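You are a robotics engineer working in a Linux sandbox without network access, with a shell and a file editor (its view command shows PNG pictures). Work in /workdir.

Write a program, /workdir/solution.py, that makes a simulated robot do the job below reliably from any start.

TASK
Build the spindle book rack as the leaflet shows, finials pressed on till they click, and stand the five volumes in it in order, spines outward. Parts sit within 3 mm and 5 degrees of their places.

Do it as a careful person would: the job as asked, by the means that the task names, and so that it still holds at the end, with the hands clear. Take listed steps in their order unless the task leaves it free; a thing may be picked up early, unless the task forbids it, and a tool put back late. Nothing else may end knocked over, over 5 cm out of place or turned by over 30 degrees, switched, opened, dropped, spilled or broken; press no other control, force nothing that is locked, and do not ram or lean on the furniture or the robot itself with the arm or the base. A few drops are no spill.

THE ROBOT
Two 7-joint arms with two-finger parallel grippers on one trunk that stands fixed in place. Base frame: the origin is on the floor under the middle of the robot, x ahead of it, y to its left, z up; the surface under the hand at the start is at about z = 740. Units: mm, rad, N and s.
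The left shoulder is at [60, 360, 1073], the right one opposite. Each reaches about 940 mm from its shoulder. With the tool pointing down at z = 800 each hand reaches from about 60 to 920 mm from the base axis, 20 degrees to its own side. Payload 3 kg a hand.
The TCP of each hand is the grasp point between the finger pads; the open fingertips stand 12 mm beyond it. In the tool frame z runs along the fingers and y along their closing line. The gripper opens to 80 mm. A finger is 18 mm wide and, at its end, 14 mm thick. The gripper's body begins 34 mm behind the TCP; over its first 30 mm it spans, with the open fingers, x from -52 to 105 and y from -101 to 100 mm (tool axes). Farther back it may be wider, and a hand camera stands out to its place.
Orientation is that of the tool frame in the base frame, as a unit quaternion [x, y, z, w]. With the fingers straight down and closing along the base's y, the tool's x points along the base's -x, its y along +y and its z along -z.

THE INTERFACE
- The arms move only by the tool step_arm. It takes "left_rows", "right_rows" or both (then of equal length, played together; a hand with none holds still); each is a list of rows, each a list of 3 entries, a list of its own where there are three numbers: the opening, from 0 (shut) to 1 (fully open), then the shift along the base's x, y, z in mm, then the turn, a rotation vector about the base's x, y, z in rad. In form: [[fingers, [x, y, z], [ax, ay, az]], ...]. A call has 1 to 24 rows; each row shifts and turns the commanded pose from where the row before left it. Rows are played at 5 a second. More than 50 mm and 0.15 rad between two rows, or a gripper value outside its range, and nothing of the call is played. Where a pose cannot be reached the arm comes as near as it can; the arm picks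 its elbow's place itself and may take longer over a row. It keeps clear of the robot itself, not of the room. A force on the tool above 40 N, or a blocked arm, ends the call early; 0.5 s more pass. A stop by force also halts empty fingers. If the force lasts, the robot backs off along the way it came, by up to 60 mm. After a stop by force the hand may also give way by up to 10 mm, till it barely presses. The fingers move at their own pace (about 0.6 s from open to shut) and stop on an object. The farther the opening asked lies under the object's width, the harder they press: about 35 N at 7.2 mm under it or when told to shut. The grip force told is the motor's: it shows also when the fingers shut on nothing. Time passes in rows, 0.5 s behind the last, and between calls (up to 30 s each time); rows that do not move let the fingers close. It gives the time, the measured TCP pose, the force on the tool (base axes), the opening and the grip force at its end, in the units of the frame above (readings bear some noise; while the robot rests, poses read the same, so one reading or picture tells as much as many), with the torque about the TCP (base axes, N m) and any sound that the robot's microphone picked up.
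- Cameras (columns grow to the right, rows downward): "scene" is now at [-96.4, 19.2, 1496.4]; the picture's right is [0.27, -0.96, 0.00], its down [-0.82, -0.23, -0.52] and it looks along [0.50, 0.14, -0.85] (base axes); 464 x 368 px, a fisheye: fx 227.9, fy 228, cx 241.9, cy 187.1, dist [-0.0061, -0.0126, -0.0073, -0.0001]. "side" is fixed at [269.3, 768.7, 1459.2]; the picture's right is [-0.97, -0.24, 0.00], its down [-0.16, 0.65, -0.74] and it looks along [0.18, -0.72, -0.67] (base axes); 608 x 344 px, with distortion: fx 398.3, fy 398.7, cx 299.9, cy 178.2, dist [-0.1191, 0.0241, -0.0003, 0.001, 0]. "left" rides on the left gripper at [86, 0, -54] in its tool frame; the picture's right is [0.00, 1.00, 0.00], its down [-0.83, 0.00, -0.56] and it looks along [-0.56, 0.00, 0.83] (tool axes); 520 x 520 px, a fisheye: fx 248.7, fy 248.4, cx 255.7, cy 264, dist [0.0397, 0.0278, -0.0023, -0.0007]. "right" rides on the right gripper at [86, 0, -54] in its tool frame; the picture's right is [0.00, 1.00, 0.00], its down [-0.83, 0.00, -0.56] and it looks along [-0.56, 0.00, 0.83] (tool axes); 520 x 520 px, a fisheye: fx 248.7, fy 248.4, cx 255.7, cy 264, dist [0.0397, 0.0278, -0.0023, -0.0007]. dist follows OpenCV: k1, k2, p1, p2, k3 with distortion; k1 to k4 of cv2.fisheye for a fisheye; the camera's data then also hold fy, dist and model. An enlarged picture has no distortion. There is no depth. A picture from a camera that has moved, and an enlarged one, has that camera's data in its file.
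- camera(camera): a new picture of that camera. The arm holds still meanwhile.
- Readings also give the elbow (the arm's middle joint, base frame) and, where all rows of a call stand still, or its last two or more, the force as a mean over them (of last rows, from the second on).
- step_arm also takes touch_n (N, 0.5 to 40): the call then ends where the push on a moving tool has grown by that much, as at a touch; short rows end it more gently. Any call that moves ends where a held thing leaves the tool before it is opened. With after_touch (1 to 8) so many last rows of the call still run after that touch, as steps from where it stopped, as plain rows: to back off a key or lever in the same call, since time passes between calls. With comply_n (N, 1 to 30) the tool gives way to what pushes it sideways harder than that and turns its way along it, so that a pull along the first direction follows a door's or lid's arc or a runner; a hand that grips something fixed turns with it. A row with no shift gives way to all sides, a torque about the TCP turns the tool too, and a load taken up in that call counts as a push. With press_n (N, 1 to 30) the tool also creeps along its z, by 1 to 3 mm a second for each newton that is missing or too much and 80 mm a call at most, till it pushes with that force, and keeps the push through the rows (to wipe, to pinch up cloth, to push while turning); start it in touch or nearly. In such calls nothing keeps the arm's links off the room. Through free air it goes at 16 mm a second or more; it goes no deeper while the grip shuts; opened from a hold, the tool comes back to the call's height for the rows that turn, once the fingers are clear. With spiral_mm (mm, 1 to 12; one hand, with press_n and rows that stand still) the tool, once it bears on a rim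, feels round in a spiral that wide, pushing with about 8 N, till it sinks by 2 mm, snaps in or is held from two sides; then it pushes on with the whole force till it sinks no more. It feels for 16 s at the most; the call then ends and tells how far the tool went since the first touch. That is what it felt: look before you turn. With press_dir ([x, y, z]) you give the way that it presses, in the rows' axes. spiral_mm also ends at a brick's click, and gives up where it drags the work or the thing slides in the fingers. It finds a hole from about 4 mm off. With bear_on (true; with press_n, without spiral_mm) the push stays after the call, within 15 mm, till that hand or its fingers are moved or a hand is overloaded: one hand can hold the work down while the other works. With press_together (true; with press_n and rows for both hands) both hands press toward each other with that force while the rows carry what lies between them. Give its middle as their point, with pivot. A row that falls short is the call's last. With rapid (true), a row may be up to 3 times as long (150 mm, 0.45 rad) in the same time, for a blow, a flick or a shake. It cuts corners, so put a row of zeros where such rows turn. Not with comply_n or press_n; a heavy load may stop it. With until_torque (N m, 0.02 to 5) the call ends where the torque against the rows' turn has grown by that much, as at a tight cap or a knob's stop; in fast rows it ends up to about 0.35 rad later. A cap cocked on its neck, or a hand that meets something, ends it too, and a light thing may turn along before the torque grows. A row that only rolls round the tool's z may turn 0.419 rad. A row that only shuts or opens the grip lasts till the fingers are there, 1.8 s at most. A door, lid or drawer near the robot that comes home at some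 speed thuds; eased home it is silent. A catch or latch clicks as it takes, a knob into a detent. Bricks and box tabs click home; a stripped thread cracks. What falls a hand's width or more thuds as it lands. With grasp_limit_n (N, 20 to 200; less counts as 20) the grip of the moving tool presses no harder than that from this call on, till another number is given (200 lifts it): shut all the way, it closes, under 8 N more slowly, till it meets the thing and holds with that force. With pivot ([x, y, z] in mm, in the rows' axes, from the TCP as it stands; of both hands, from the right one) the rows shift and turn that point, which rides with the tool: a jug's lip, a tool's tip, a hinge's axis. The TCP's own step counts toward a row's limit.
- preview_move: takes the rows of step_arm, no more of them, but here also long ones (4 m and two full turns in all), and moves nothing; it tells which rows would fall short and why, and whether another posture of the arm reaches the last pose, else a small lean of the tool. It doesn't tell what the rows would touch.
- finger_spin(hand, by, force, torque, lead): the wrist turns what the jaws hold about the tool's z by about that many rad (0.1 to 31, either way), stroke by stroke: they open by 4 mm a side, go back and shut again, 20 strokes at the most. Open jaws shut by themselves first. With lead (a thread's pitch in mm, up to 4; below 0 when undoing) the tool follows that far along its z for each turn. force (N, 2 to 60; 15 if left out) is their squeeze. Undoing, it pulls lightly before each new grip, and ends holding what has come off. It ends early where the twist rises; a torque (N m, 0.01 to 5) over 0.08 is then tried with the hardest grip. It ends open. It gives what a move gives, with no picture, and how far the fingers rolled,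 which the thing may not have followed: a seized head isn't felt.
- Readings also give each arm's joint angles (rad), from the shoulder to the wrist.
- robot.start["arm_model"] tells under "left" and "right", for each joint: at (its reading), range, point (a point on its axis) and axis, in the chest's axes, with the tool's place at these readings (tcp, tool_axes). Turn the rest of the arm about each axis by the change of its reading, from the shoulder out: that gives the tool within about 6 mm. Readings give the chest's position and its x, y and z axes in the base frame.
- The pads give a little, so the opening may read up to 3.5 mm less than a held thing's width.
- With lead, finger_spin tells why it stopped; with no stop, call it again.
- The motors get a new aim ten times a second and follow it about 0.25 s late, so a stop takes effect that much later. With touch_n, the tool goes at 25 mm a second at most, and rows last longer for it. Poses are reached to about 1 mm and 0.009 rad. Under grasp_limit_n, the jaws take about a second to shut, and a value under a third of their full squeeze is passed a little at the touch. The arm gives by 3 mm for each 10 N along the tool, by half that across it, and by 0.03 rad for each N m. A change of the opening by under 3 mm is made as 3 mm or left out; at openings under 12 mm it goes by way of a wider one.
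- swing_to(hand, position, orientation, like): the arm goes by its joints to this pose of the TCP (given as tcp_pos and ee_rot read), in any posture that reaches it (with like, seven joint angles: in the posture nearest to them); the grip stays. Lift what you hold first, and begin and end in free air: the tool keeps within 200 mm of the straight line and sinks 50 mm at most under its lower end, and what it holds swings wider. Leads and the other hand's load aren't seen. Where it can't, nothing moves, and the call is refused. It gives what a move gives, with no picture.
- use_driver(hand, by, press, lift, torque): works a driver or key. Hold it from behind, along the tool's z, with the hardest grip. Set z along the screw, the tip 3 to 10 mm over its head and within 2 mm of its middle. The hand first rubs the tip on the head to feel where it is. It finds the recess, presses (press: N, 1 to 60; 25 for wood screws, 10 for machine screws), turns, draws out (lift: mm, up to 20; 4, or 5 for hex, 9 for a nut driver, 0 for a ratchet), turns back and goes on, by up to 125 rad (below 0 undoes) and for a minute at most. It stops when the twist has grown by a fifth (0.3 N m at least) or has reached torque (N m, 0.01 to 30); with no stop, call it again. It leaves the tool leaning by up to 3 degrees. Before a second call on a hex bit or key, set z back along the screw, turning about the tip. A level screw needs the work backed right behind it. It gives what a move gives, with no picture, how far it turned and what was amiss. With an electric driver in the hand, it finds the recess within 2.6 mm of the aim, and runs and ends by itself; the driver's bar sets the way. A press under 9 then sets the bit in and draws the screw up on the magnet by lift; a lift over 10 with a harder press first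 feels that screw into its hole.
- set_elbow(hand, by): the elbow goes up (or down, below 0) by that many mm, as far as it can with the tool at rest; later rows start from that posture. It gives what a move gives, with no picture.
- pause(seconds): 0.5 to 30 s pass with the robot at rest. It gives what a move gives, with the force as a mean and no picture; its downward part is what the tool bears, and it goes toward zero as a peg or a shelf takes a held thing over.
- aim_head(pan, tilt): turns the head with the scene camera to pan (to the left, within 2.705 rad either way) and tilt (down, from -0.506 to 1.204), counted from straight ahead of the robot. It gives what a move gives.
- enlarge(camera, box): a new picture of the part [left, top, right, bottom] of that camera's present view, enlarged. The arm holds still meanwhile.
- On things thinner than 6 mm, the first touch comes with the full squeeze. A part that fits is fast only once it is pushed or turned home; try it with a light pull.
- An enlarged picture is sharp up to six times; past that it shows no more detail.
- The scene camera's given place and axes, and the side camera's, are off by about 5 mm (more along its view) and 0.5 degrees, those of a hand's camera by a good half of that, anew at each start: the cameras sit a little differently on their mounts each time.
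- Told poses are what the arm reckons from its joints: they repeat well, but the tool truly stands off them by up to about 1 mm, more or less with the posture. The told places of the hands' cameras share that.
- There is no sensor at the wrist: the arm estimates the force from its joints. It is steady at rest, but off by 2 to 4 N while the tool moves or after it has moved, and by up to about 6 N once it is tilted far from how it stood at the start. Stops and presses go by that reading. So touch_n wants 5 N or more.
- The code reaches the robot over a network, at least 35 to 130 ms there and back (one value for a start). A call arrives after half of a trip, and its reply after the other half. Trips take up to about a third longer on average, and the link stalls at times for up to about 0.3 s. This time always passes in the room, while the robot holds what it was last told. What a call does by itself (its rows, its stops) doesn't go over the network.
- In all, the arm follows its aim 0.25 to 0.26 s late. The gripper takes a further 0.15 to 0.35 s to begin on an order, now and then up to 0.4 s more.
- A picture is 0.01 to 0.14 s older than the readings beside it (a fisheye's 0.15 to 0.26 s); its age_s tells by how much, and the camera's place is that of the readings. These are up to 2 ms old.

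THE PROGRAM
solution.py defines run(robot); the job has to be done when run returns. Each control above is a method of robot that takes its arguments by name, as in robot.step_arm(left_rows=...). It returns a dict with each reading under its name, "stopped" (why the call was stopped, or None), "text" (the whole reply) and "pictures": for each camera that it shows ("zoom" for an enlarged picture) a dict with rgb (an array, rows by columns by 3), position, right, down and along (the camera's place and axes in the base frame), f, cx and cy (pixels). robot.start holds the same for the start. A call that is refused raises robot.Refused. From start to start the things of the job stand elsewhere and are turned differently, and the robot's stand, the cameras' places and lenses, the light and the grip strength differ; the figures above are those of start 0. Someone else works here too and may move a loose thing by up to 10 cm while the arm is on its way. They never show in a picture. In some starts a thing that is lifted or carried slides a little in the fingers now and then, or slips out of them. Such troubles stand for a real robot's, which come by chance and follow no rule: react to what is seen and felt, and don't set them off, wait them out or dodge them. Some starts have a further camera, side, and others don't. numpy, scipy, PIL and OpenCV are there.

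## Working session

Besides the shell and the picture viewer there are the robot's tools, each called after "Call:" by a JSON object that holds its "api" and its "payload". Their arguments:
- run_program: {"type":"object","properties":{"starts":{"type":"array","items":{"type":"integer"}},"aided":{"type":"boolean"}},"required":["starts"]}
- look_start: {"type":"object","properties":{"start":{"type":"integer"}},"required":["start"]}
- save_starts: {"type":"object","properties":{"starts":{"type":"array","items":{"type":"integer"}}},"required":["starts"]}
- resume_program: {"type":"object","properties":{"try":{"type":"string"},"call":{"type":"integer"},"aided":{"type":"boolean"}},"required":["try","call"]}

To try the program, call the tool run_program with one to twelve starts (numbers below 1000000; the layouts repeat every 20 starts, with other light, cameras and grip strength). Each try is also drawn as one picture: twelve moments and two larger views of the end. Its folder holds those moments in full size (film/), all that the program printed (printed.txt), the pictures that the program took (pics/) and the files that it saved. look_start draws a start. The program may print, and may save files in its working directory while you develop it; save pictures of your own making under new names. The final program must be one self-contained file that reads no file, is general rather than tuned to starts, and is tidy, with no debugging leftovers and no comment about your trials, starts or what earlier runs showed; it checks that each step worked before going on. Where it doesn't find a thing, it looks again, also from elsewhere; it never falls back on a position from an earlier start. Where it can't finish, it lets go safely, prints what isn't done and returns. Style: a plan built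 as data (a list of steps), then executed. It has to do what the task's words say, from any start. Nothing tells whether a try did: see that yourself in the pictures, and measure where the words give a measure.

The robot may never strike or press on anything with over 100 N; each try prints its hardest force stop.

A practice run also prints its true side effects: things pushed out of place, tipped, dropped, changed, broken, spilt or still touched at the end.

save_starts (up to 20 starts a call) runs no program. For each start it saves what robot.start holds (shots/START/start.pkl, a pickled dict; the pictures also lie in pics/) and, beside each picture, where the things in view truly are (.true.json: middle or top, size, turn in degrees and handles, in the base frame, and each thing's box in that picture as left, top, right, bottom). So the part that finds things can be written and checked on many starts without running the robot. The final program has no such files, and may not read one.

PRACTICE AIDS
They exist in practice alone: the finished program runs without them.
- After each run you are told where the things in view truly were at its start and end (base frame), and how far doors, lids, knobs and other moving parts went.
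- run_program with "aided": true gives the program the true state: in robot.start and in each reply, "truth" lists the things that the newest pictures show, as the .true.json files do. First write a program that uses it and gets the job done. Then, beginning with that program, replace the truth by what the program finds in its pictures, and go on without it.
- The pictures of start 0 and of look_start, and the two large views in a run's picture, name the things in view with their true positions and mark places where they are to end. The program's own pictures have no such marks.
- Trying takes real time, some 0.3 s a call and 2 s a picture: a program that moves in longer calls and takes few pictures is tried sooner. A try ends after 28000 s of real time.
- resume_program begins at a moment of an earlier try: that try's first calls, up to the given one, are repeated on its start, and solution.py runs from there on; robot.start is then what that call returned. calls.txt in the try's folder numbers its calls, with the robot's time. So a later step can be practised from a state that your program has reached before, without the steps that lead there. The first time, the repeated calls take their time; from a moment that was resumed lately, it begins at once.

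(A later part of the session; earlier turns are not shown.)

```bash
cd /workdir && cat dev/src/10_geometry.py dev/src/20_shapes.py dev/src/25_parts.py
```

```text
import contextlib
import copy
import itertools
from dataclasses import dataclass

import cv2
import numpy as np
from scipy import fft
from scipy.spatial import KDTree
from scipy.spatial.transform import Rotation

# ---------------------------------------------------------------- geometry
# Poses are 4 x 4 matrices in the base frame, lengths are mm, named angles are degrees.

X, Y, Z = np.eye(3)


def frame(position=(0, 0, 0), rotation=np.eye(3)):
    pose = np.eye(4)
    pose[:3, :3], pose[:3, 3] = rotation, position
    return pose


def shift(x=0.0, y=0.0, z=0.0):
    return frame((x, y, z))


def spin(rotvec):
    return Rotation.from_rotvec(rotvec).as_matrix()


def rotvec(rotation):
    return Rotation.from_matrix(rotation).as_rotvec()


def turn(axis, degrees):
    return frame(rotation=spin(axis * np.radians(degrees)))


def flat(x, y, z, yaw=0.0):
    return shift(x, y, z) @ turn(Z, yaw)


def nudge(six):
    """The small motion with these three shifts (mm) and three turns (rad)."""
    return frame(six[:3], spin(six[3:]))


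def inverse(pose):
    return frame(-pose[:3, :3].T @ pose[:3, 3], pose[:3, :3].T)


def apply(pose, points):
    return np.asarray(points, float) @ pose[:3, :3].T + pose[:3, 3]


def where(pose):
    return pose[:3, 3].copy()


def heading(pose):
    return np.degrees(np.arctan2(pose[1, 0], pose[0, 0]))


def wrap(degrees, period=360.0):
    return (degrees + period / 2) % period - period / 2


def length(vectors):
    return np.linalg.norm(vectors, axis=-1)


def unit(vectors):
    return vectors / np.maximum(length(vectors), 1e-9)[..., None]


def distance(a, b):
    return float(length(where(a) - where(b)))


def angle(a, b):
    return float(np.degrees(length(rotvec(a[:3, :3].T @ b[:3, :3]))))


DOWN = turn(Y, 180)


def pointing(position, yaw=0.0, tilt=0.0):
    """A tool pose with the fingers down; a tilt over 0 raises the camera, one under 0 lowers it."""
    return shift(*position) @ turn(Z, yaw) @ turn(Y, tilt) @ DOWN


class Boxes:
    """A set of solid boxes."""

    def __init__(self, poses=(), halves=()):
        self.poses = np.reshape(poses, (-1, 4, 4))
        self.halves = np.reshape(halves, (-1, 3))

    @classmethod
    def spanning(cls, *spans):
        """Each span is (x0, x1, y0, y1, z0, z1)."""
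        spans = np.reshape(np.array(spans, float), (-1, 3, 2))
        return cls([frame(s.mean(1)) for s in spans], np.abs(np.diff(spans))[..., 0] / 2)

    def at(self, pose):
        return Boxes(pose @ self.poses, self.halves)

    def grown(self, by):
        return Boxes(self.poses, self.halves + by)

    def __add__(self, other):
        return Boxes(np.concatenate([self.poses, other.poses]), np.concatenate([self.halves, other.halves]))

    def __getitem__(self, some):
        return Boxes(self.poses[some], self.halves[some])

    def corners(self):
        signs = np.array(list(itertools.product((-1, 1), repeat=3)))
        return ((signs * self.halves[:, None]) @ self.poses[:, :3, :3].swapaxes(1, 2)
                + self.poses[:, None, :3, 3]).reshape(-1, 3)

    def middle(self):
        return (self.corners().min(0) + self.corners().max(0)) / 2

    def lowest(self, poses):
        """For each pose of this set, the height of its lowest corner."""
        return (poses[..., 2, :3] @ self.corners().T).min(-1) + poses[..., 2, 3]

    def local(self, points):
        return np.einsum("...bi,bij->...bj", points[..., None, :] - self.poses[:, :3, 3], self.poses[:, :3, :3])

    def distances(self, points):
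        """From each point to each box."""
        return length(np.maximum(np.abs(self.local(points)) - self.halves, 0))

    def hide(self, points, eye):
        """Which of the points lie behind a box, seen from eye."""
        start = self.local(eye)
        ray = self.local(points) - start
        ray[np.abs(ray) < 1e-9] = 1e-9
        a, b = (-self.halves - start) / ray, (self.halves - start) / ray
        enter, leave = np.minimum(a, b).max(-1), np.maximum(a, b).min(-1)
        return ((enter < leave) & (enter < 1) & (leave > 0)).any(-1)

    def gaps(self, poses, others, cap=40.0):
        """For each pose of this set, its least gap to the others (under 0: they overlap)."""
        poses = np.reshape(poses, (-1, 4, 4))
        least = np.full(len(poses), cap)
        mine = poses[:, None] @ self.poses
        rough = others.distances(mine[..., :3, 3]) - length(self.halves)[:, None]
        k, i, j = np.nonzero(rough < cap)
        a, b = mine[k, i, :3, :3].swapaxes(1, 2), others.poses[j, :3, :3].swapaxes(1, 2)
        crossed = np.cross(a[:, :, None], b[:, None]).reshape(-1, 9, 3)
        axes = np.concatenate([a, b, unit(crossed) * (length(crossed) > 1e-3)[..., None]], 1)
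        apart = np.abs(np.einsum("nai,ni->na", axes, mine[k, i, :3, 3] - others.poses[j, :3, 3]))
        for box_axes, halves in ((a, self.halves[i]), (b, others.halves[j])):
            apart -= np.einsum("nab,nb->na", np.abs(axes @ box_axes.swapaxes(1, 2)), halves)
        apart[length(axes) < 0.5] = -np.inf
        np.minimum.at(least, k, apart.max(1, initial=-np.inf))
        return least


# ---------------------------------------------------------------- shapes
# An edge is six vectors: a point, the way along it, the way out, the normals of the two faces that meet there,
# and how the colour inside is expected to differ from that outside (brightness, redness, yellowness).

DARK, BRIGHT, EITHER = (-1, 0, 0), (1, 0, 0), (0, 0, 0)
MAHOGANY, BEECH, BRASS, SLATE = (0.1, 2, 0), (0.3, 1.5, 2), (0, 0.2, 0.6), (-0.5, -1, -1.5)


def edge(point, along, out, first, second, contrast):
    return np.array([point, along, out, first, second, contrast], float)


def moved(edges, pose):
    edges = np.array(edges, float).reshape(-1, 6, 3)
    edges[:, :5] = edges[:, :5] @ pose[:3, :3].T
    edges[:, 0] += where(pose)
    return edges


def oblong(half_x, half_y, x=0.0, y=0.0):
    return np.array([(1, 1), (-1, 1), (-1, -1), (1, -1)]) * (half_x, half_y) + (x, y)


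def circle(radius, x=0.0, y=0.0, sides=16):
    angles = np.arange(sides) * 2 * np.pi / sides
    return np.c_[np.cos(angles), np.sin(angles)] * radius / np.cos(np.pi / sides) + (x, y)


def stations(start, end, step):
    count = max(1, round(float(length(end - start)) / step))
    return start + np.outer(np.arange(count) + 0.5, end - start) / count


def sides(corners, z, step):
    """Points round a level, counter-clockwise outline, each with the way along and the way out."""
    corners = np.c_[corners, np.full(len(corners), z)]
    for start, end in zip(corners, np.roll(corners, -1, 0)):
        along = unit(end - start)
        for point in stations(start, end, step):
            yield point, along, np.cross(along, Z)


def patch(corners, z, contrast, step=7.0):
    """The edges of a patch on a face that looks up."""
    return [edge(point, along, out, Z, Z, contrast) for point, along, out in sides(corners, z, step)]


def prism(corners, low, high, contrast, step=7.0, fewest=3):
    edges = [edge(point, along, out + cap, cap, out, contrast)
             for z, cap in ((low, -Z), (high, Z)) for point, along, out in sides(corners, z, step)]
    outs = [out for _, _, out in sides(corners, 0, np.inf)]
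    for corner, before, after in zip(corners, np.roll(outs, 1, 0), outs):
        edges += [edge(point, Z, before + after, before, after, contrast)
                  for point in stations(np.r_[corner, low], np.r_[corner, high], min(step, (high - low) / fewest))]
    return edges


def rims(profile, contrast):
    """The sharp rings of a turned body; its profile is a list of (height, radius) from the foot up."""
    profile = np.array([(profile[0][0], 0), *profile, (profile[-1][0], 0)], float)
    slopes = unit(np.diff(profile, axis=0))
    edges = []
    for (z, radius), below, above in zip(profile[1:-1], slopes, slopes[1:]):
        if below @ above < 0.8 and below[0] * above[1] < below[1] * above[0] and radius > 2:
            for point, along, out in sides(circle(radius), z, np.inf):
                first, second = below[0] * out - below[1] * Z, above[0] * out - above[1] * Z
                edges.append(edge(point, along, first + second, first, second, contrast))
    return edges


def contour(profile, contrast, eye):
    """The outline of a turned body as it is seen from eye."""
    heights, radii = np.transpose(profile)
    z = np.arange(heights[0] + 0.3, heights[-1] - 0.1, 0.1)
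    radius = np.interp(z, heights, radii)
    slope = np.gradient(radius, z)
    cosine = (radius + slope * (eye[2] - z)) / max(np.hypot(*eye[:2]), 1e-6)
    z, radius, slope, cosine = (values[np.abs(cosine) < 0.995, None] for values in (z, radius, slope, cosine))
    toward = unit(eye * (1, 1, 0))
    edges = []
    for side in (-1, 1):
        radial = cosine * toward + side * np.sqrt(1 - cosine ** 2) * np.cross(Z, toward)
        points, outs = radius * radial + z * Z, radial - slope * Z
        walked = np.cumsum(length(np.cross(np.diff(points, axis=0, prepend=points[:1]), unit(eye))))
        some = np.unique(walked // min(2.5, np.ptp(heights) / 10), return_index=True)[1]
        points, outs = points[some], outs[some]
        edges.append(np.stack([points, unit(np.cross(outs, eye - points)), outs, eye - points, points - eye,
                               np.tile(contrast, (len(some), 1))], 1))
    return np.concatenate(edges)


class Shape:
    """What a thing looks like and the room it takes, in its own frame."""

    def __init__(self, boxes, edges=(), turned=(), cores=None):
        self.boxes = boxes
        self.cores = boxes.grown(-2.5) if cores is None else cores
        self.edges = moved(edges, np.eye(4))
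        self.turned = list(turned)

    @classmethod
    def lathed(cls, boxes, *pieces):
        """Each piece is a profile and its contrast."""
        heights, radii = np.concatenate([profile for profile, _ in pieces]).T
        levels = np.linspace(heights[0], heights[-1], 6)
        spans = [(-r, r, -r, r, z0, z1) for z0, z1 in zip(levels, levels[1:])
                 for r in [0.65 * np.interp(np.linspace(z0, z1), heights, radii).min()]]
        return cls(boxes, [e for piece in pieces for e in rims(*piece)], [(np.eye(4), *piece) for piece in pieces],
                   Boxes.spanning(*spans).grown(-0.2))

    def at(self, pose):
        return Shape(self.boxes.at(pose), moved(self.edges, pose),
                     [(pose @ axis, *piece) for axis, *piece in self.turned], self.cores.at(pose))

    def __add__(self, other):
        return Shape(self.boxes + other.boxes, np.concatenate([self.edges, other.edges]),
                     self.turned + other.turned, self.cores + other.cores)

    @staticmethod
    def joined(shapes):
        """Several shapes as one, without the edges where they touch."""
        whole = Shape(Boxes())
        for shape in shapes:
            others = sum((other.boxes for other in shapes if other is not shape), Boxes())
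            free = others.distances(shape.edges[:, 0]).min(1, initial=9) > 1.2
            whole += Shape(shape.boxes, shape.edges[free], shape.turned, shape.cores)
        return whole

    def outline(self, eye):
        """The edges that show from eye. Creases, where the thing lies on both sides, have no known contrast."""
        edges = np.concatenate([self.edges] + [moved(contour(*piece, apply(inverse(axis), eye)), axis)
                                               for axis, *piece in self.turned])
        facing = np.einsum("nfi,ni->nf", unit(edges[:, 3:5]), unit(eye - edges[:, 0])) > 0.03
        crease = facing.all(1) & (edges[:, 3] != edges[:, 4]).any(1)
        edges[crease, 5] = EITHER
        edges = edges[facing.any(1) & ~(crease & ((edges[:, 3] * edges[:, 4]).sum(1) > 0.8))]
        return edges[~self.cores.hide(edges[:, 0], eye)]


# ---------------------------------------------------------------- the parts
# A part's frame has its origin in the middle of its foot, z up, and x across the way it is gripped (along it for a
# rail). The base's x runs to the right and its y to the back, seen from its label.

TABLE = 740.0
POSTS = [(-101.5, 56), (101.5, 56), (-101.5, -56), (101.5, -56)]
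SLOTS = [(u, -8) for u in (-58.8, -19.6, 19.6, 58.8)]
COVERS = {"red": (0, 1, -0.1), "blue": (0, -0.6, -0.8), "yellow": (0, 0.3, 0.95), "green": (0, -0.9, 0.4),
          "purple": (0, 0.35, -0.95)}

BASE = Shape(
    Boxes.spanning((-124, 124, -78, 78, 0, 15), (-118.5, 118.5, -72.5, 72.5, 15, 34)),
    prism(oblong(118.5, 72.6), 15.5, 34, MAHOGANY, 9)
    + [e for post in POSTS for e in patch(circle(6.1, *post), 33.2, DARK)]
    + [e for slot in SLOTS for e in patch(oblong(6.45, 45.4, *slot), 33.2, DARK)])

SPINDLE = Shape.lathed(
    Boxes.spanning((-6, 6, -6, 6, 0, 14), (-9, 9, -9, 9, 14, 72), (-4, 4, -4, 4, 72, 96)),
    ([(0, 4.9), (1.2, 5.9), (14, 5.9)], (0.5, 0, 1)),
    ([(14, 8.7), (20, 8.9), (24.5, 6.8), (36, 8.4), (56, 6.9), (62, 8.8), (71.8, 8.8)], MAHOGANY),
    ([(71.8, 3.9), (94, 3.9), (96, 2.8)], (0.3, 0.7, 1.5)))

FINIAL = Shape.lathed(
    Boxes.spanning((-9, 9, -9, 9, 0, 13), (-10, 10, -10, 10, 13, 29.5)),
    ([(0, 9), (11.3, 9), (13.3, 7.05), (17.3, 9.3), (18.1, 9.7), (19.1, 10), (20.1, 10.1), (21.8, 10), (23, 9.7),
      (24, 9.4), (25, 8.9), (25.9, 8.3), (26.7, 7.3), (27.4, 5.9), (28.2, 3.2), (29.4, 0.1)], BRASS))
BALL = shift(z=20.1)  # where the finial is widest
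ON_ITS_SIDE = shift(-14.6, 0, 9) @ turn(Y, 87)
PIN = Shape.lathed(Boxes(), ([(0.5, 3.9), (8, 3.9), (10, 2.8)], (0, 0.7, 1.5)))  # as far as it stands over the rails


def divider_shape():
    angles = np.radians(np.linspace(0, 90, 5))
    corner = np.c_[np.cos(angles), np.sin(angles)] * 18 + (26.8, 57.8)
    outline = np.r_[[(-44.8, 0.2), (44.8, 0.2)], corner, corner[::-1] * (-1, 1)]
    shape = Shape(Boxes.spanning((-45, 45, 0, 76, -6, 6)), prism(outline, -5.9, 5.9, (0.3, 2, 0), 9, 8),
                  cores=Boxes.spanning((-43, 43, 2, 62, -4.5, 4.5), (-32, 32, 2, 74, -4.5, 4.5)))
    return shape.at(frame(rotation=np.array([Y, Z, X]).T))


def rail_shape(hole, laps):
    """A rail with a hole that far to either side. laps gives, for each halved end, the heights that it spans."""
    low, high = (side * (hole - 9 if side in laps else hole + 9.1) for side in (-1, 1))
    edges = prism(oblong((high - low) / 2, 9.1, (high + low) / 2), 0, 14, BEECH)
    spans = [(low, high, -9, 9, 0, 14)]
    for side, (foot, top) in laps.items():
        edges = [e for e in edges if side * e[0, 0] < hole - 9.1 or not foot <= e[0, 2] <= top]
        edges += [e for e in prism(oblong(9.1, 9.1, side * hole), foot, top, BEECH, 6) if side * e[0, 0] > hole - 9]
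        spans.append((side * (hole - 12), side * (hole + 9), -9, 9, foot, top))
    for side in (-1, 1):
        edges += patch(circle(4.3, side * hole, 0, 12), laps.get(side, (0, 14))[1] - 0.3, DARK)
    return Shape(Boxes.spanning(*spans), edges, cores=Boxes.spanning(*spans).grown(-1.5))


def book_shape(cover):
    """A volume. Its few edges that run across are set closer, as they alone tell how far back it stands."""
    coarse, fine = (prism(oblong(11.8, 50), 0, 142, np.multiply(cover, 1.5) + (-0.3, 0, 0), step)
                    + patch(oblong(9.95, 47.7, 0, 0.6), 139, BRIGHT, 0.7 * step) for step in (12, 2.2))
    edges = [e for e in coarse if abs(e[1, 0]) < 0.5]
    edges += [e for e in fine if abs(e[1, 0]) > 0.5 and abs(e[0, 0]) < 9.5 and e[0, 1] < 49.9 and e[0, 2] < 141]
    return Shape(Boxes.spanning((-12, 12, -50, 50, 0, 142)), edges, cores=Boxes.spanning((-10, 10, -48, 48, 2, 136)))


def holder_shape(half_x, half_y, height):
    return Shape(Boxes.spanning((-half_x, half_x, -half_y, half_y, 0, height)),
                 prism(oblong(half_x, half_y), 0, height, SLATE, 12))


def pad_shape(side):
    """The dark pad of a finger, in the tool's frame with the jaws shut."""
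    edges = [edge((9, side * y, 10.2), Y, Z, X, Z, DARK) for y in np.linspace(1.5, 8.5, 5)]
    edges += [edge((9, side * 9.5, z), Z, side * Y, X, X, DARK) for z in np.linspace(-3, 9, 7)]
    edges += [edge((-9, side * y, -4.65), Y, -Z, -Z, -X, DARK) for y in np.linspace(1, 6, 4)]
    return Shape(Boxes(), edges)


DIVIDER, BOOK = divider_shape(), book_shape((0, 0, 0))
LONG_RAIL, SHORT_RAIL = rail_shape(101.5, {-1: (0, 7), 1: (0, 7)}), rail_shape(56, {1: (7, 14)})
PADS = {side: pad_shape(side) for side in (-1, 1)}

# The leaflet's frame lies in the middle of its foot, with x to the back. It leans, it is known by its drawing of the
# rack from above, and it stands before a wall.
LEAFLET = Shape(
    Boxes.spanning((-213, 213, 0, 312, -100, 0)),
    patch(oblong(54.6, 33.7, 100.3, 48.4), 0, DARK)
    + [e for k in range(-2, 3) for e in patch(oblong(4.3, 20.3, 100.3 + 17.3 * k, 45.2), 0, BRIGHT, 10)],
).at(turn(Y, 11) @ frame(rotation=np.array([-Y, Z, -X]).T))
WALL = Shape(Boxes.spanning((0, 600, -430, 1500, 0, 1500)),
             [edge((0, y, 0), Y, -X, Z, Z, (0, -1, -2)) for y in np.linspace(-370, -250, 25)]).at(shift(97.5))


@dataclass(eq=False)
class Grip:
    """A way to hold a part: the tool's pose in the part's frame, and the width between the jaws."""
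    pose: np.ndarray
    width: float
    cost: float = 0.0  # how much worse than the best way it is


@dataclass(eq=False)
class Kind:
    """What is known of one kind of part. Heights count from its seat in the rack."""
    shape: Shape
    period: float  # the turn about z after which it looks the same
    grips: list
    mouth: float  # the height at which it begins to enter
    releases: tuple  # heights at which it may be let go
    leans: tuple  # how it may lie after a fall, in degrees about y
    stages: list  # poses on the table, with grips to bring it there: the grips above, or those of the stage before, go on
    rolls: tuple = (0,)  # how else it may lie, in degrees about x

    def __post_init__(self):
        self.rest, grips = self.stages[0]
        self.stages[0] = self.rest, self.grips + grips

    def turns(self):
        return np.array([turn(Z, yaw) for yaw in np.arange(0, 360, self.period)])

    def guises(self):
        """The turns after which it fills about the same room: a rail's onto its other faces, and end for end."""
        middle = shift(*self.shape.boxes.middle())
        turns = itertools.product(range(0, 360, 90), np.arange(0, self.period, 180)) if any(self.rolls) else [(0, 0)]
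        return [middle @ turn(X, roll) @ turn(Z, yaw) @ inverse(middle) for roll, yaw in turns]


def top_grips(width, height, yaws, tilts, offsets=(0,), cost=0.0):
    """Grips from above; a tilted hand holds higher, as one corner of its fingers reaches lower."""
    return [Grip(pointing((offset, 0, height + abs(tilt) / 15), yaw, tilt), width, cost + abs(tilt) / 10 + abs(offset) / 25)
            for yaw in yaws for tilt in tilts for offset in offsets]


def low_grips(rest, width, spots, yaws, tilts, cost=0.0):
    """Grips on a part in this rest, over spots of the table, with the fingertips just off it. The first tilt is best."""
    return [Grip(inverse(rest) @ pointing((*spot[:2], 14.5 + min(abs(tilt) / 12, 2)), yaw, tilt), width,
                 cost + abs(tilt - tilts[0]) / 15) for spot in spots for yaw in yaws for tilt in tilts]


def finial_grips(tilts):
    """Grips on a lying finial from all sides: on its ball, keeping off the collar, or from its ball to its foot."""
    grips, centre = [], where(ON_ITS_SIDE @ BALL)
    for skew in np.linspace(-45, 45, 13):
        along = turn(Z, skew)[:3, 0]
        grips += low_grips(ON_ITS_SIDE, 20, [centre + along * abs(skew) / 9], (skew, skew + 180), tilts, abs(skew) / 10)
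        ball, foot = centre + 9.7 * along, where(ON_ITS_SIDE) - 9 * np.sign(skew) * Y
        grips += low_grips(ON_ITS_SIDE, round((ball - foot) @ along), [(ball + foot) / 2], (skew - 90, skew + 90), tilts, 4)
    return grips


TILTS = (0, -15, -30, 15)
UPRIGHT = np.eye(4)
FLAT_DIVIDER, DIVIDER_ON_EDGE = shift(-38, 0, 6) @ turn(Y, 90), shift(0, 38, 45) @ turn(X, 90)
LYING_SPINDLE = shift(-48, 0, 8.9) @ turn(Y, 90)
KINDS = {
    "divider": Kind(
        DIVIDER, 180, top_grips(12, 65, [90], TILTS) + top_grips(12, 70, [90], TILTS, cost=1), 16, (1, 5), (0, 16, 35, 55, 74, 90),
        [(UPRIGHT, [Grip(pointing((0, np.sign(tilt) * 29, 60), 90, tilt), 12, 4) for tilt in (45, -45)]),
         (DIVIDER_ON_EDGE, low_grips(FLAT_DIVIDER, 76, [(0, 0)], (90, -90), (48, 54, 42, -35))),
         (FLAT_DIVIDER, low_grips(FLAT_DIVIDER, 76, [(0, 0), (0, 20), (0, -20)], (90, -90), (0, -20, 20)))]),
    "spindle": Kind(
        SPINDLE, 15, top_grips(8, 87, [0], TILTS) + top_grips(8, 94, [0], TILTS, cost=1), 14, (1, 4, 7),
        (0, 22, 42, 60, 76, 90, 105, 122, 140),
        [(UPRIGHT, low_grips(LYING_SPINDLE, 17.6, [(21, 0)], [0], (48, 54, 42), 3)
          + low_grips(LYING_SPINDLE, 17.6, [(21, 0)], [180], [-35], 4)),
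         (LYING_SPINDLE, low_grips(LYING_SPINDLE, 17.6, [(-31, 0), (19, 0)], (0, 180), (0, -20, -35, 20, 35, 50)))]),
    "long rail": Kind(
        LONG_RAIL, 180, top_grips(18, 14.5, [0], (0, -15, 15), (0, -30, 30)), 24, (1, 6, 12), (0, 8, 16, 26),
        [(UPRIGHT, top_grips(18, 14.5, [0], (0, -25, 25), (-55, 55, -80, 80)))], (0, 90)),
    "short rail": Kind(
        SHORT_RAIL, 360, top_grips(18, 14.5, [0, 180], (0, -15, 15), (0, -20, 20)), 24, (1, 6, 11), (0, 10, 22, 36),
        [(UPRIGHT, top_grips(18, 14.5, [0, 180], (0, -25, 25), (-38, 38, -54, 54)))], (0, 90)),
    "finial": Kind(
        FINIAL, 15, low_grips(ON_ITS_SIDE, 20, [where(ON_ITS_SIDE @ BALL)], [0], (48, 54, 42)), 10, (0,), (87, 0),
        [(ON_ITS_SIDE, finial_grips((0, -15, -25, -35, 22)))]),
    **{colour + " volume": Kind(
        book_shape(cover), 360, top_grips(24, 136, [90, -90], TILTS) + top_grips(24, 141, [90, -90], TILTS, cost=1.5), 60, (1,),
        (0, 12, -12, 25, -25), [(UPRIGHT, [])]) for colour, cover in COVERS.items()},
}

# Each holder with what it holds, and where.
HOLDERS = {
    "divider": (holder_shape(94.7, 55.7, 13.5), DIVIDER, [shift(x, 0, 6) for x in (-72, -24, 24, 72)]),
    "spindle": (holder_shape(95, 21.7, 17.5), SPINDLE, [shift(x, 0, 8) for x in (-75, -25, 25, 75)]),
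    "volume": (holder_shape(87.8, 126.9, 15), BOOK,
               [shift(x, y, 6) for x, y in ((-66, 68), (0, 68), (66, 68), (-33, -68), (33, -68))]),
}


@dataclass(eq=False)
class Seat:
    """A place in the rack, in the base's frame, and the kind of part that belongs there."""
    name: str
    part: str
    pose: np.ndarray

    def holds(self, error):
        """Whether a part sits right that is seen to be off its place by this error. None can sit too low, a finial on
        its pin cannot be off to a side, and a volume in its bay hardly can."""
        if error is None:
            return False
        middle = KINDS[self.part].shape.boxes.middle()
        x, y, z = apply(error, middle) - middle
        if self.part == "finial":
            return np.hypot(x, y) < 7 and z < 2.8
        if "volume" in self.part:
            x, y = 0.6 * x, 1.15 * y
        return length((x, y, max(z, 0))) < 2.8 and angle(error, np.eye(4)) < 4.5


CORNERS = ["back left", "back right", "front left", "front right"]
DIVIDER_SEATS = [Seat(f"divider {k + 1}", "divider", shift(*slot, 18)) for k, slot in enumerate(SLOTS)]
SPINDLE_SEATS = [Seat(f"{corner} spindle", "spindle", shift(*post, 20)) for corner, post in zip(CORNERS, POSTS)]
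RAIL_SEATS = [Seat("back rail", "long rail", shift(0, 56, 92)),
              Seat("left rail", "short rail", flat(-101.5, 0, 92, 90)),
              Seat("right rail", "short rail", flat(101.5, 0, 92, 90))]
FINIAL_SEATS = [Seat(f"{corner} finial", "finial", shift(*post, 106)) for corner, post in zip(CORNERS, POSTS)]
VOLUME_SEATS = [Seat(f"volume {k + 1}", colour + " volume", shift(39.2 * (k - 2), -7.3, 34))
                for k, colour in enumerate(COVERS)]
SEATS = DIVIDER_SEATS + SPINDLE_SEATS + RAIL_SEATS + FINIAL_SEATS + VOLUME_SEATS
```

```bash
cd /workdir && cat dev/src/40_arm.py dev/src/45_hand.py dev/src/50_world.py
```

```text
# ---------------------------------------------------------------- the arms

PALM = Boxes.spanning(
    (-20, 20, -101, 101, -112, -34),
    (-52, 32, -18, 18, -100, -46),
    (30, 84, -6, 6, -102, -68),
    (-45, 45, -97, 97, -160, -112),
) + Boxes([shift(92, 0, -68) @ turn(Y, -34)], [(12.5, 17, 12.5)])


FINGER = (Boxes.spanning((-9, 9, 0, 14.5, -7, 12), (-10.5, 10.5, 12, 27.5, -34, -23))
          + Boxes([shift(0, 16.4, -18.4) @ turn(X, 38)], [(10, 5.5, 10.2)]))


def fingers(gap):
    return FINGER.at(shift(y=gap / 2)) + FINGER.at(turn(Z, 180) @ shift(y=gap / 2))


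class Kinematics:
    """The joints of one arm, for finding out beforehand which poses it can take."""

    def __init__(self, model, chest):
        self.zero = np.array(model["at"])
        self.low, self.high = np.array(model["range"]).T
        self.points = np.array(model["point"]) + chest
        self.axes = unit(np.array(model["axis"]))
        self.twists = np.zeros((7, 4, 4))
        self.twists[:, :3, :3] = np.cross(np.eye(3), self.axes[:, None])
        self.twists[:, :3, 3] = np.cross(self.points, self.axes)
        self.tool = frame(np.array(model["tcp"]) + chest,
                          Rotation.from_matrix(np.array(model["tool_axes"]).T).as_matrix())
        self.shoulder = self.points[0]
        self.rest = np.array([0.0, 0.3, 0.0, 1.9, 0.0, 0.94, 0.0])
        self.side = float(np.sign(self.shoulder[1]))

    def forward(self, angles):
        """Tool poses, and a point on and the direction of each joint's axis."""
        turns = (angles - self.zero).T[..., None, None]
        twists = self.twists[:, None]
        joints = np.eye(4) + np.sin(turns) * twists + (1 - np.cos(turns)) * (twists @ twists)
        links = np.stack(list(itertools.accumulate(joints, np.matmul)), 1)
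        points = (links[..., :3, :3] @ self.points[..., None])[..., 0] + links[..., :3, 3]
        return links[:, -1] @ self.tool, points, (links[..., :3, :3] @ self.axes[..., None])[..., 0]

    def split(self, poses):
        """Each pose's bearing from the shoulder, its yaw within the wrist's range, and its lean."""
        offset = poses[..., :3, 3] - self.shoulder
        bearing = np.degrees(np.arctan2(offset[..., 1], offset[..., 0]))
        upright = poses[..., :3, :3] @ DOWN[:3, :3].T
        yaw = np.degrees(np.arctan2(upright[..., 1, 0] - upright[..., 0, 1], upright[..., 0, 0] + upright[..., 1, 1]))
        middle = bearing + self.side * np.degrees(self.low[6] + self.high[6]) / 2
        yaw = middle + wrap(yaw - middle)
        return bearing, yaw, rotvec(spin(np.multiply.outer(-np.radians(yaw), Z)) @ upright)

    def solve(self, poses):
        """Joint angles with the elbow up, and how far they stay from their limits (under 0: out of reach)."""
        poses = np.reshape(poses, (-1, 4, 4))
        bearing, yaw, _ = self.split(poses)
        angles = np.tile(self.rest, (len(poses), 1))
        angles[:, 0] = -self.side * np.radians(bearing)
        angles[:, 6] = self.side * np.radians(yaw - bearing)
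        weights = np.array([1, 1, 0.35, 1, 1, 1, 1])
        for step in range(30):
            tool, points, axes = self.forward(angles)
            error = np.concatenate([(poses[:, :3, 3] - tool[:, :3, 3]) / 300,
                                    np.cross(tool[:, :3, :3], poses[:, :3, :3], axis=1).sum(2) / 2], 1)
            jacobian = np.concatenate([np.cross(axes, tool[:, None, :3, 3] - points) / 300, axes], 2).swapaxes(1, 2)
            pull = np.zeros_like(angles)
            if step < 20:
                pull[:, 2], pull[:, 4] = -0.4 * angles[:, 2], -0.08 * angles[:, 4]
            weighted = jacobian * weights
            system = weighted @ jacobian.swapaxes(1, 2) + 0.002 * np.eye(6)
            wanted = np.linalg.solve(system, error[..., None] - jacobian @ pull[..., None])
            change = pull + (weighted.swapaxes(1, 2) @ wanted)[..., 0]
            change *= np.minimum(1, 0.4 / np.maximum(np.abs(change).max(1, keepdims=True), 1e-9))
            angles = np.clip(angles + change, self.low, self.high)
            angles[:, 3] = np.maximum(angles[:, 3], 0.62)
        spare = np.minimum(angles - self.low, self.high - angles)
        spare[:, 3] = np.minimum(spare[:, 3], angles[:, 3] - 0.62)
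        return angles, np.where(length(error) < 0.005, spare.min(1), -1.0)

    def link_gaps(self, angles, obstacles):
        """The least gap between the arm's links, taken as balls, and the obstacles."""
        tool, points, axes = self.forward(angles)
        elbow, wrist, back = points[:, 3], points[:, 5], -tool[:, :3, 2]
        balls = [(tool[:, :3, 3] + 185 * back, 52), (tool[:, :3, 3] + 225 * back, 52), (wrist, 62),
                 (wrist + 60 * axes[:, 5], 55), (wrist - 60 * axes[:, 5], 55)]
        balls += [(wrist + share * (elbow - wrist), 85) for share in (0.25, 0.5, 0.75, 1.0)]
        return np.min([obstacles.distances(centre).min(1, initial=999) - radius for centre, radius in balls], 0)

    def between(self, start, goal, step=25.0):
        """Poses from start (left out) to goal. The wrist goes straight but for a bend round the shoulder."""
        wrist = shift(z=-207)
        _, yaws, leans = self.split(np.array([start, goal]))
        points = np.linspace(where(start @ wrist), where(goal @ wrist), 100) - self.shoulder
        radii = length(points[:, :2])
        points[:, :2] *= np.maximum(1, min(370, radii[0], radii[-1]) / radii)[:, None]
        walked = np.cumsum(length(np.diff(points, axis=0, prepend=points[:1])) + 1e-6)
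        yawing, leaning = np.radians(yaws[1] - yaws[0]), length(leans[1] - leans[0])
        count = int(max(walked[-1] + 230 * leaning, 280 * np.hypot(yawing, leaning)) / step) + 1
        return [flat(*[np.interp(share * walked[-1], walked, values) for values in (points + self.shoulder).T],
                     yaws[0] + share * (yaws[1] - yaws[0]))
                @ frame(rotation=spin(leans[0] + share * (leans[1] - leans[0]))) @ DOWN @ inverse(wrist)
                for share in np.arange(1, count + 1) / count]


class Trouble(Exception):
    """A step did not go as planned."""


class Hand:
    """One arm with its gripper and camera."""

    def __init__(self, robot, name):
        self.robot, self.name = robot, name
        self.kinematics = Kinematics(robot.start["arm_model"][name], np.array(robot.start["chest position"]))
        self.side = self.kinematics.side
        self.home = pointing((160, 720 * self.side, 1020), 75 * self.side)
        self.other_arm = Boxes.spanning((-115, 480, -104, 104, 1000, 1550), (-80, 80, -80, 80, 700, 1000)).at(
            flat(60, -360 * self.side, 0, -60 * self.side))  # when it is parked
        self.read(robot.start)
        self.opening = min(self.gap, 80.0)
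        self.lens = robot.start["pictures"][name]
        self.mount = inverse(self.pose) @ camera_pose(self.lens)  # the camera's pose in the tool's frame
        self.clicks = 0  # how many it has heard
        self.setbacks = []  # tool poses at which it came to grief, each with how much to shun it
        self.clearance = 2.0  # the least gap to other things that a plan may leave
        self.load = None  # the thing in the jaws
        self.held = None  # its pose in the tool's frame
        self.knocked = False  # whether it has met something since it was taken
        self.width = 0.0  # of what the jaws were last shut on
        self.source = None  # the way back to where it was taken

    def read(self, reply):
        self.reply = reply
        self.pose = frame(reply[self.name + "_tcp_pos"], Rotation.from_quat(reply[self.name + "_ee_rot"]).as_matrix())
        self.gap = reply[self.name + "_finger_gap"]
        self.force = np.array(reply[self.name + "_contact_force"])
        self.angles = np.array(reply[self.name + "_joint angles"])

    def rows(self, poses):
        """The rows that lead through these poses, counted from where the tool truly is."""
        return {self.name + "_rows": [
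            [self.opening / 80, (where(b) - where(a)).tolist(), rotvec(b[:3, :3] @ a[:3, :3].T).tolist()]
            for a, b in zip([self.pose, *poses], poses)]}

    def reaches(self, poses):
        """Whether the robot itself expects to get through these poses."""
        some = poses[::-(len(poses) // 24 + 1)][::-1]
        return "fall short" not in self.robot.preview_move(**self.rows(some))["text"]

    def play(self, poses, **options):
        """Goes through the poses, one a row. Gives the reason for a stop, if there was one."""
        for first in range(0, len(poses), 24):
            some = poses[first:first + 24]
            self.read(self.robot.step_arm(**self.rows(some), **options))
            self.clicks += any(sound in str(self.reply.get("heard")) for sound in ("snap", "click"))
            if self.dropped():
                raise Trouble(f"the {self.load.part} slipped out of the jaws")
            if self.reply["stopped"]:
                self.knocked = True
                return self.reply["stopped"]
            if "out of reach" in self.reply["text"] and distance(self.pose, some[-1]) + angle(self.pose, some[-1]) > 4:
                self.give_up(poses[-1], f"the {self.name} arm does not reach that far")
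        return None

    def give_up(self, pose, reason, cost=np.inf):
        self.setbacks.append((pose, cost))
        raise Trouble(reason)

    def line(self, goal, step=25.0, **options):
        return self.play(self.kinematics.between(self.pose, goal, step) + [goal], **options)

    def feel_to(self, goal, step, force, slack):
        """Goes toward goal until a touch, and gives whether it got within slack of it."""
        return not self.line(goal, step, touch_n=force) or distance(self.pose, goal) < slack

    def rise(self, by, step=15.0):
        return self.line(shift(z=by) @ self.pose, step)

    def set_fingers(self, opening, **options):
        self.opening = float(np.clip(opening, 0, 80))
        self.play([self.pose], **options)

    def settle(self):
        self.read(self.robot.pause(seconds=0.5))

    def posture(self):
        """The joint angles that the planning counts on for the present pose."""
        return self.kinematics.solve(self.pose)[0][0]

    def strays(self):
        return abs(self.angles - self.posture())[2] > 0.5

    def lift_elbow(self):
        self.read(self.robot.set_elbow(hand=self.name, by=400))

    def swing_back(self):
        """Takes the posture that is counted on; meanwhile the tool leaves its place a little."""
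        with contextlib.suppress(self.robot.Refused):
            self.read(self.robot.swing_to(hand=self.name, position=where(self.pose).tolist(), like=self.posture().tolist(),
                                          orientation=self.reply[self.name + "_ee_rot"]))

    def body(self):
        """The room that the hand takes, with its load, in the tool's frame."""
        body = PALM + fingers(max(self.gap, self.opening))
        return body + self.load.kind.shape.boxes.at(self.held) if self.load else body

    def upright_at(self, position):
        """A pose at or near this position that points down as steeply as the arm's reach allows."""
        poses = np.array([pointing(position + ahead * X, 0, tilt)
                          for ahead in (0, 40, -40, 80, -80, 160, -160) for tilt in (0, -10, -20, -30)])
        return poses[np.argmax(self.kinematics.solve(poses)[1] > 0.15)]

    def look(self, points=None):
        """A new view, enlarged to these points if there are any. It also shows how the load sits."""
        self.settle()  # pictures lag
        if points is None:
            picture = self.robot.camera(camera=self.name)["pictures"][self.name]
        else:
            spots = pixels(self.lens, apply(inverse(self.pose @ self.mount), points))
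            size = self.lens["rgb"].shape[1::-1]
            middle, half = (spots.max(0) + spots.min(0)) / 2, np.maximum(np.ptp(spots, axis=0) / 2, 40)
            low = np.clip(middle - half, 0, np.subtract(size, 80))
            box = [*low, *np.clip(middle + half, low + 80, size)]
            picture = self.robot.enlarge(camera=self.name, box=[float(v) for v in box])["pictures"]["zoom"]
        view = View(picture, self.pose, self.mount, (PALM[:1].grown(-1) + fingers(self.gap).grown(0.5)).at(self.pose))
        if self.load:
            self.measure_load(view)
            view.blinds += self.load.kind.shape.boxes.grown(1).at(self.load.pose)
        return view

    def load_pose(self):
        return self.pose @ self.held

    def dropped(self):
        return self.load and self.gap < self.width / 2

    def measure_load(self, view):
        """Finds how the load sits in the jaws: it may have slid along them and turned about their closing line."""
        if self.load.kind.shape is FINIAL:
            self.measure_finial(view)
        else:
            self.measure_part(view)
        self.load.pose = self.load_pose()

    def measure_finial(self, view):
        ball = self.load_pose() @ BALL
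        if view.enlarged and view.covers(apply(ball, [(0, -9, -9), (0, 9, -9)])).all():
            found = refit(FINIAL.at(inverse(BALL)), ball, [view], (3, 0.7, 2, 2.5, 6, 0),
                          [turn(Y, swing) for swing in (0, -15, 15)])
            change = inverse(ball) @ found.pose
            change[0, 3] *= abs(change[0, 3] - 1) > 3  # only its size tells how far it is from the camera, and not well
            if found.support > SEEN:
                self.held = self.held @ BALL @ change @ inverse(BALL)

    def measure_part(self, view):
        """Left to itself a part only slides straight down; it takes a knock to shift it otherwise or to turn it."""
        down = unit(-self.pose[2, :3] * (1, 0, 1))
        slide = self.pose @ frame(rotation=np.array([np.cross(Y, down), Y, down]).T)
        held = inverse(slide) @ self.load_pose()
        starts = [shift(z=far) for far in (0, 6, 12, 18)] + [turn(Y, swing) for swing in (-6, 6) if self.knocked]
        spread = (1.5, 0.3, 2.5, 0, 2, 0) if self.knocked else (0.2, 0.3, 2.5, 0, 0, 0)
        found = refit(self.load.kind.shape.at(held), slide, [view], spread, starts)
        if found.support > GLIMPSED and abs(apply(inverse(slide), where(found.pose))[1]) < 1.5:
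            self.held = inverse(self.pose) @ found.pose @ held


# ---------------------------------------------------------------- what is known of the table

@dataclass(eq=False)
class Thing:
    """A part, where it was last seen, and its seat once it is in the rack."""
    part: str
    pose: np.ndarray
    seat: Seat = None
    examined: bool = False  # whether it is known which way round it lies

    @property
    def kind(self):
        return KINDS[self.part]

    @property
    def boxes(self):
        return self.kind.shape.boxes.at(self.pose)

    @property
    def rolled(self):
        """Whether it is a rail that lies on its side or on its back."""
        return any(self.kind.rolls) and self.pose[2, 2] < 0.5


class World:
    def __init__(self):
        self.rack = None
        self.leaflet = None
        self.things = []
        self.lost = []  # things as they were last known, before they fell or were not found there
        self.holders = Shape(Boxes())
        self.places = {}  # where parts stand in each holder
        self.backdrop = Boxes()
        self.spots = np.zeros((0, 2))

    def seated(self, seat):
        return next((thing for thing in self.things if thing.seat is seat), None)

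    def loose(self, part=None):
        return [thing for thing in self.things if not thing.seat and part in (None, thing.part)]

    def lying(self):
        """The loose parts that lie on the table itself."""
        return [thing for thing in self.loose() if thing.kind.shape.boxes.lowest(thing.pose) < TABLE + 3]

    def lodged(self, thing):
        """Whether a thing sticks in a slot or a hole of a holder or of the base."""
        return thing.kind.shape.boxes.gaps(thing.pose, self.holders.boxes + BASE.boxes.at(self.rack))[0] < -3.5

    def over_rack(self, thing):
        return (np.abs(apply(inverse(self.rack), thing.boxes.middle())[:2]) < (124, 78)).all()

    def lose(self, thing):
        self.things.remove(thing)
        self.lost.append(thing)

    def add(self, part, pose):
        """Takes note of a part that was found. If it looks alike both ways round, it is turned as it last was."""
        for lost in self.lost:
            if lost.part == part and not lost.kind.shape.turned:
                pose = min(pose, pose @ turn(Z, 180), key=lambda pose: angle(pose, lost.pose))
        seat = next((seat for seat in SEATS if seat.part == part and not self.seated(seat)), None)
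        place = self.rack @ seat.pose
        sits = distance(pose, place) < 3 and min(angle(pose @ turned, place) for turned in KINDS[part].turns()) < 9
        self.things.append(Thing(part, place, seat) if sits else Thing(part, pose))

    def missing(self, part):
        return sum(seat.part == part for seat in SEATS) - sum(thing.part == part for thing in self.things)

    def move_rack(self, pose):
        self.rack = pose
        for thing in self.things:
            if thing.seat:
                thing.pose = pose @ thing.seat.pose

    def rack_shape(self, seats=SEATS):
        return Shape.joined([BASE] + [thing.kind.shape.at(thing.seat.pose) for thing in self.things if thing.seat in seats])

    def solids(self, which, but, rack):
        """The boxes or the cores of all that stands on the table, but for some things or the base."""
        solids = [getattr(thing.kind.shape, which).at(thing.pose) for thing in self.things
                  if thing not in but and (rack or not thing.seat)]
        if rack and self.rack is not None and BASE not in but:
            solids.append(getattr(BASE, which).at(self.rack))
        return sum(solids, getattr(self.holders, which))

    def obstacles(self, *but, rack=True):
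        return self.solids("boxes", but, rack) + self.backdrop

    def screens(self, *but, rack=True):
        return self.solids("cores", but, rack)

    def bears(self, boxes, poses):
        """For each pose, whether these boxes would lie well on the table top."""
        corners = (poses[:, :2, :3] @ boxes.corners()[::2].T + poses[:, :2, 3:]).swapaxes(1, 2)
        return KDTree(self.spots).query(corners)[0].max(-1) < 36

    def holds_up(self, boxes, pose, slack):
        """Whether these boxes can lie at this pose: touching something, and sunk into nothing but a slot or a hole."""
        height, gaps = boxes.lowest(pose) - TABLE, boxes.gaps([pose, shift(z=8) @ pose, pose @ shift(z=14)], self.obstacles())
        return min(height, gaps[0]) < slack and min(height, gaps.max() if pose[2, 2] > 0.3 else gaps[0]) > -slack

    def before(self, seat, rack, spare=None):
        """The world as it will be when this seat's turn comes, with the rack at that pose and one thing spared."""
        world = copy.copy(self)
        world.things = [thing if thing is spare else copy.copy(thing) for thing in self.things]
        for earlier in SEATS[:SEATS.index(seat)]:
            free = [thing for thing in world.loose(earlier.part) if thing is not spare]
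            if free and not world.seated(earlier):
                free[0].seat = earlier
        world.move_rack(rack)
        return world
```

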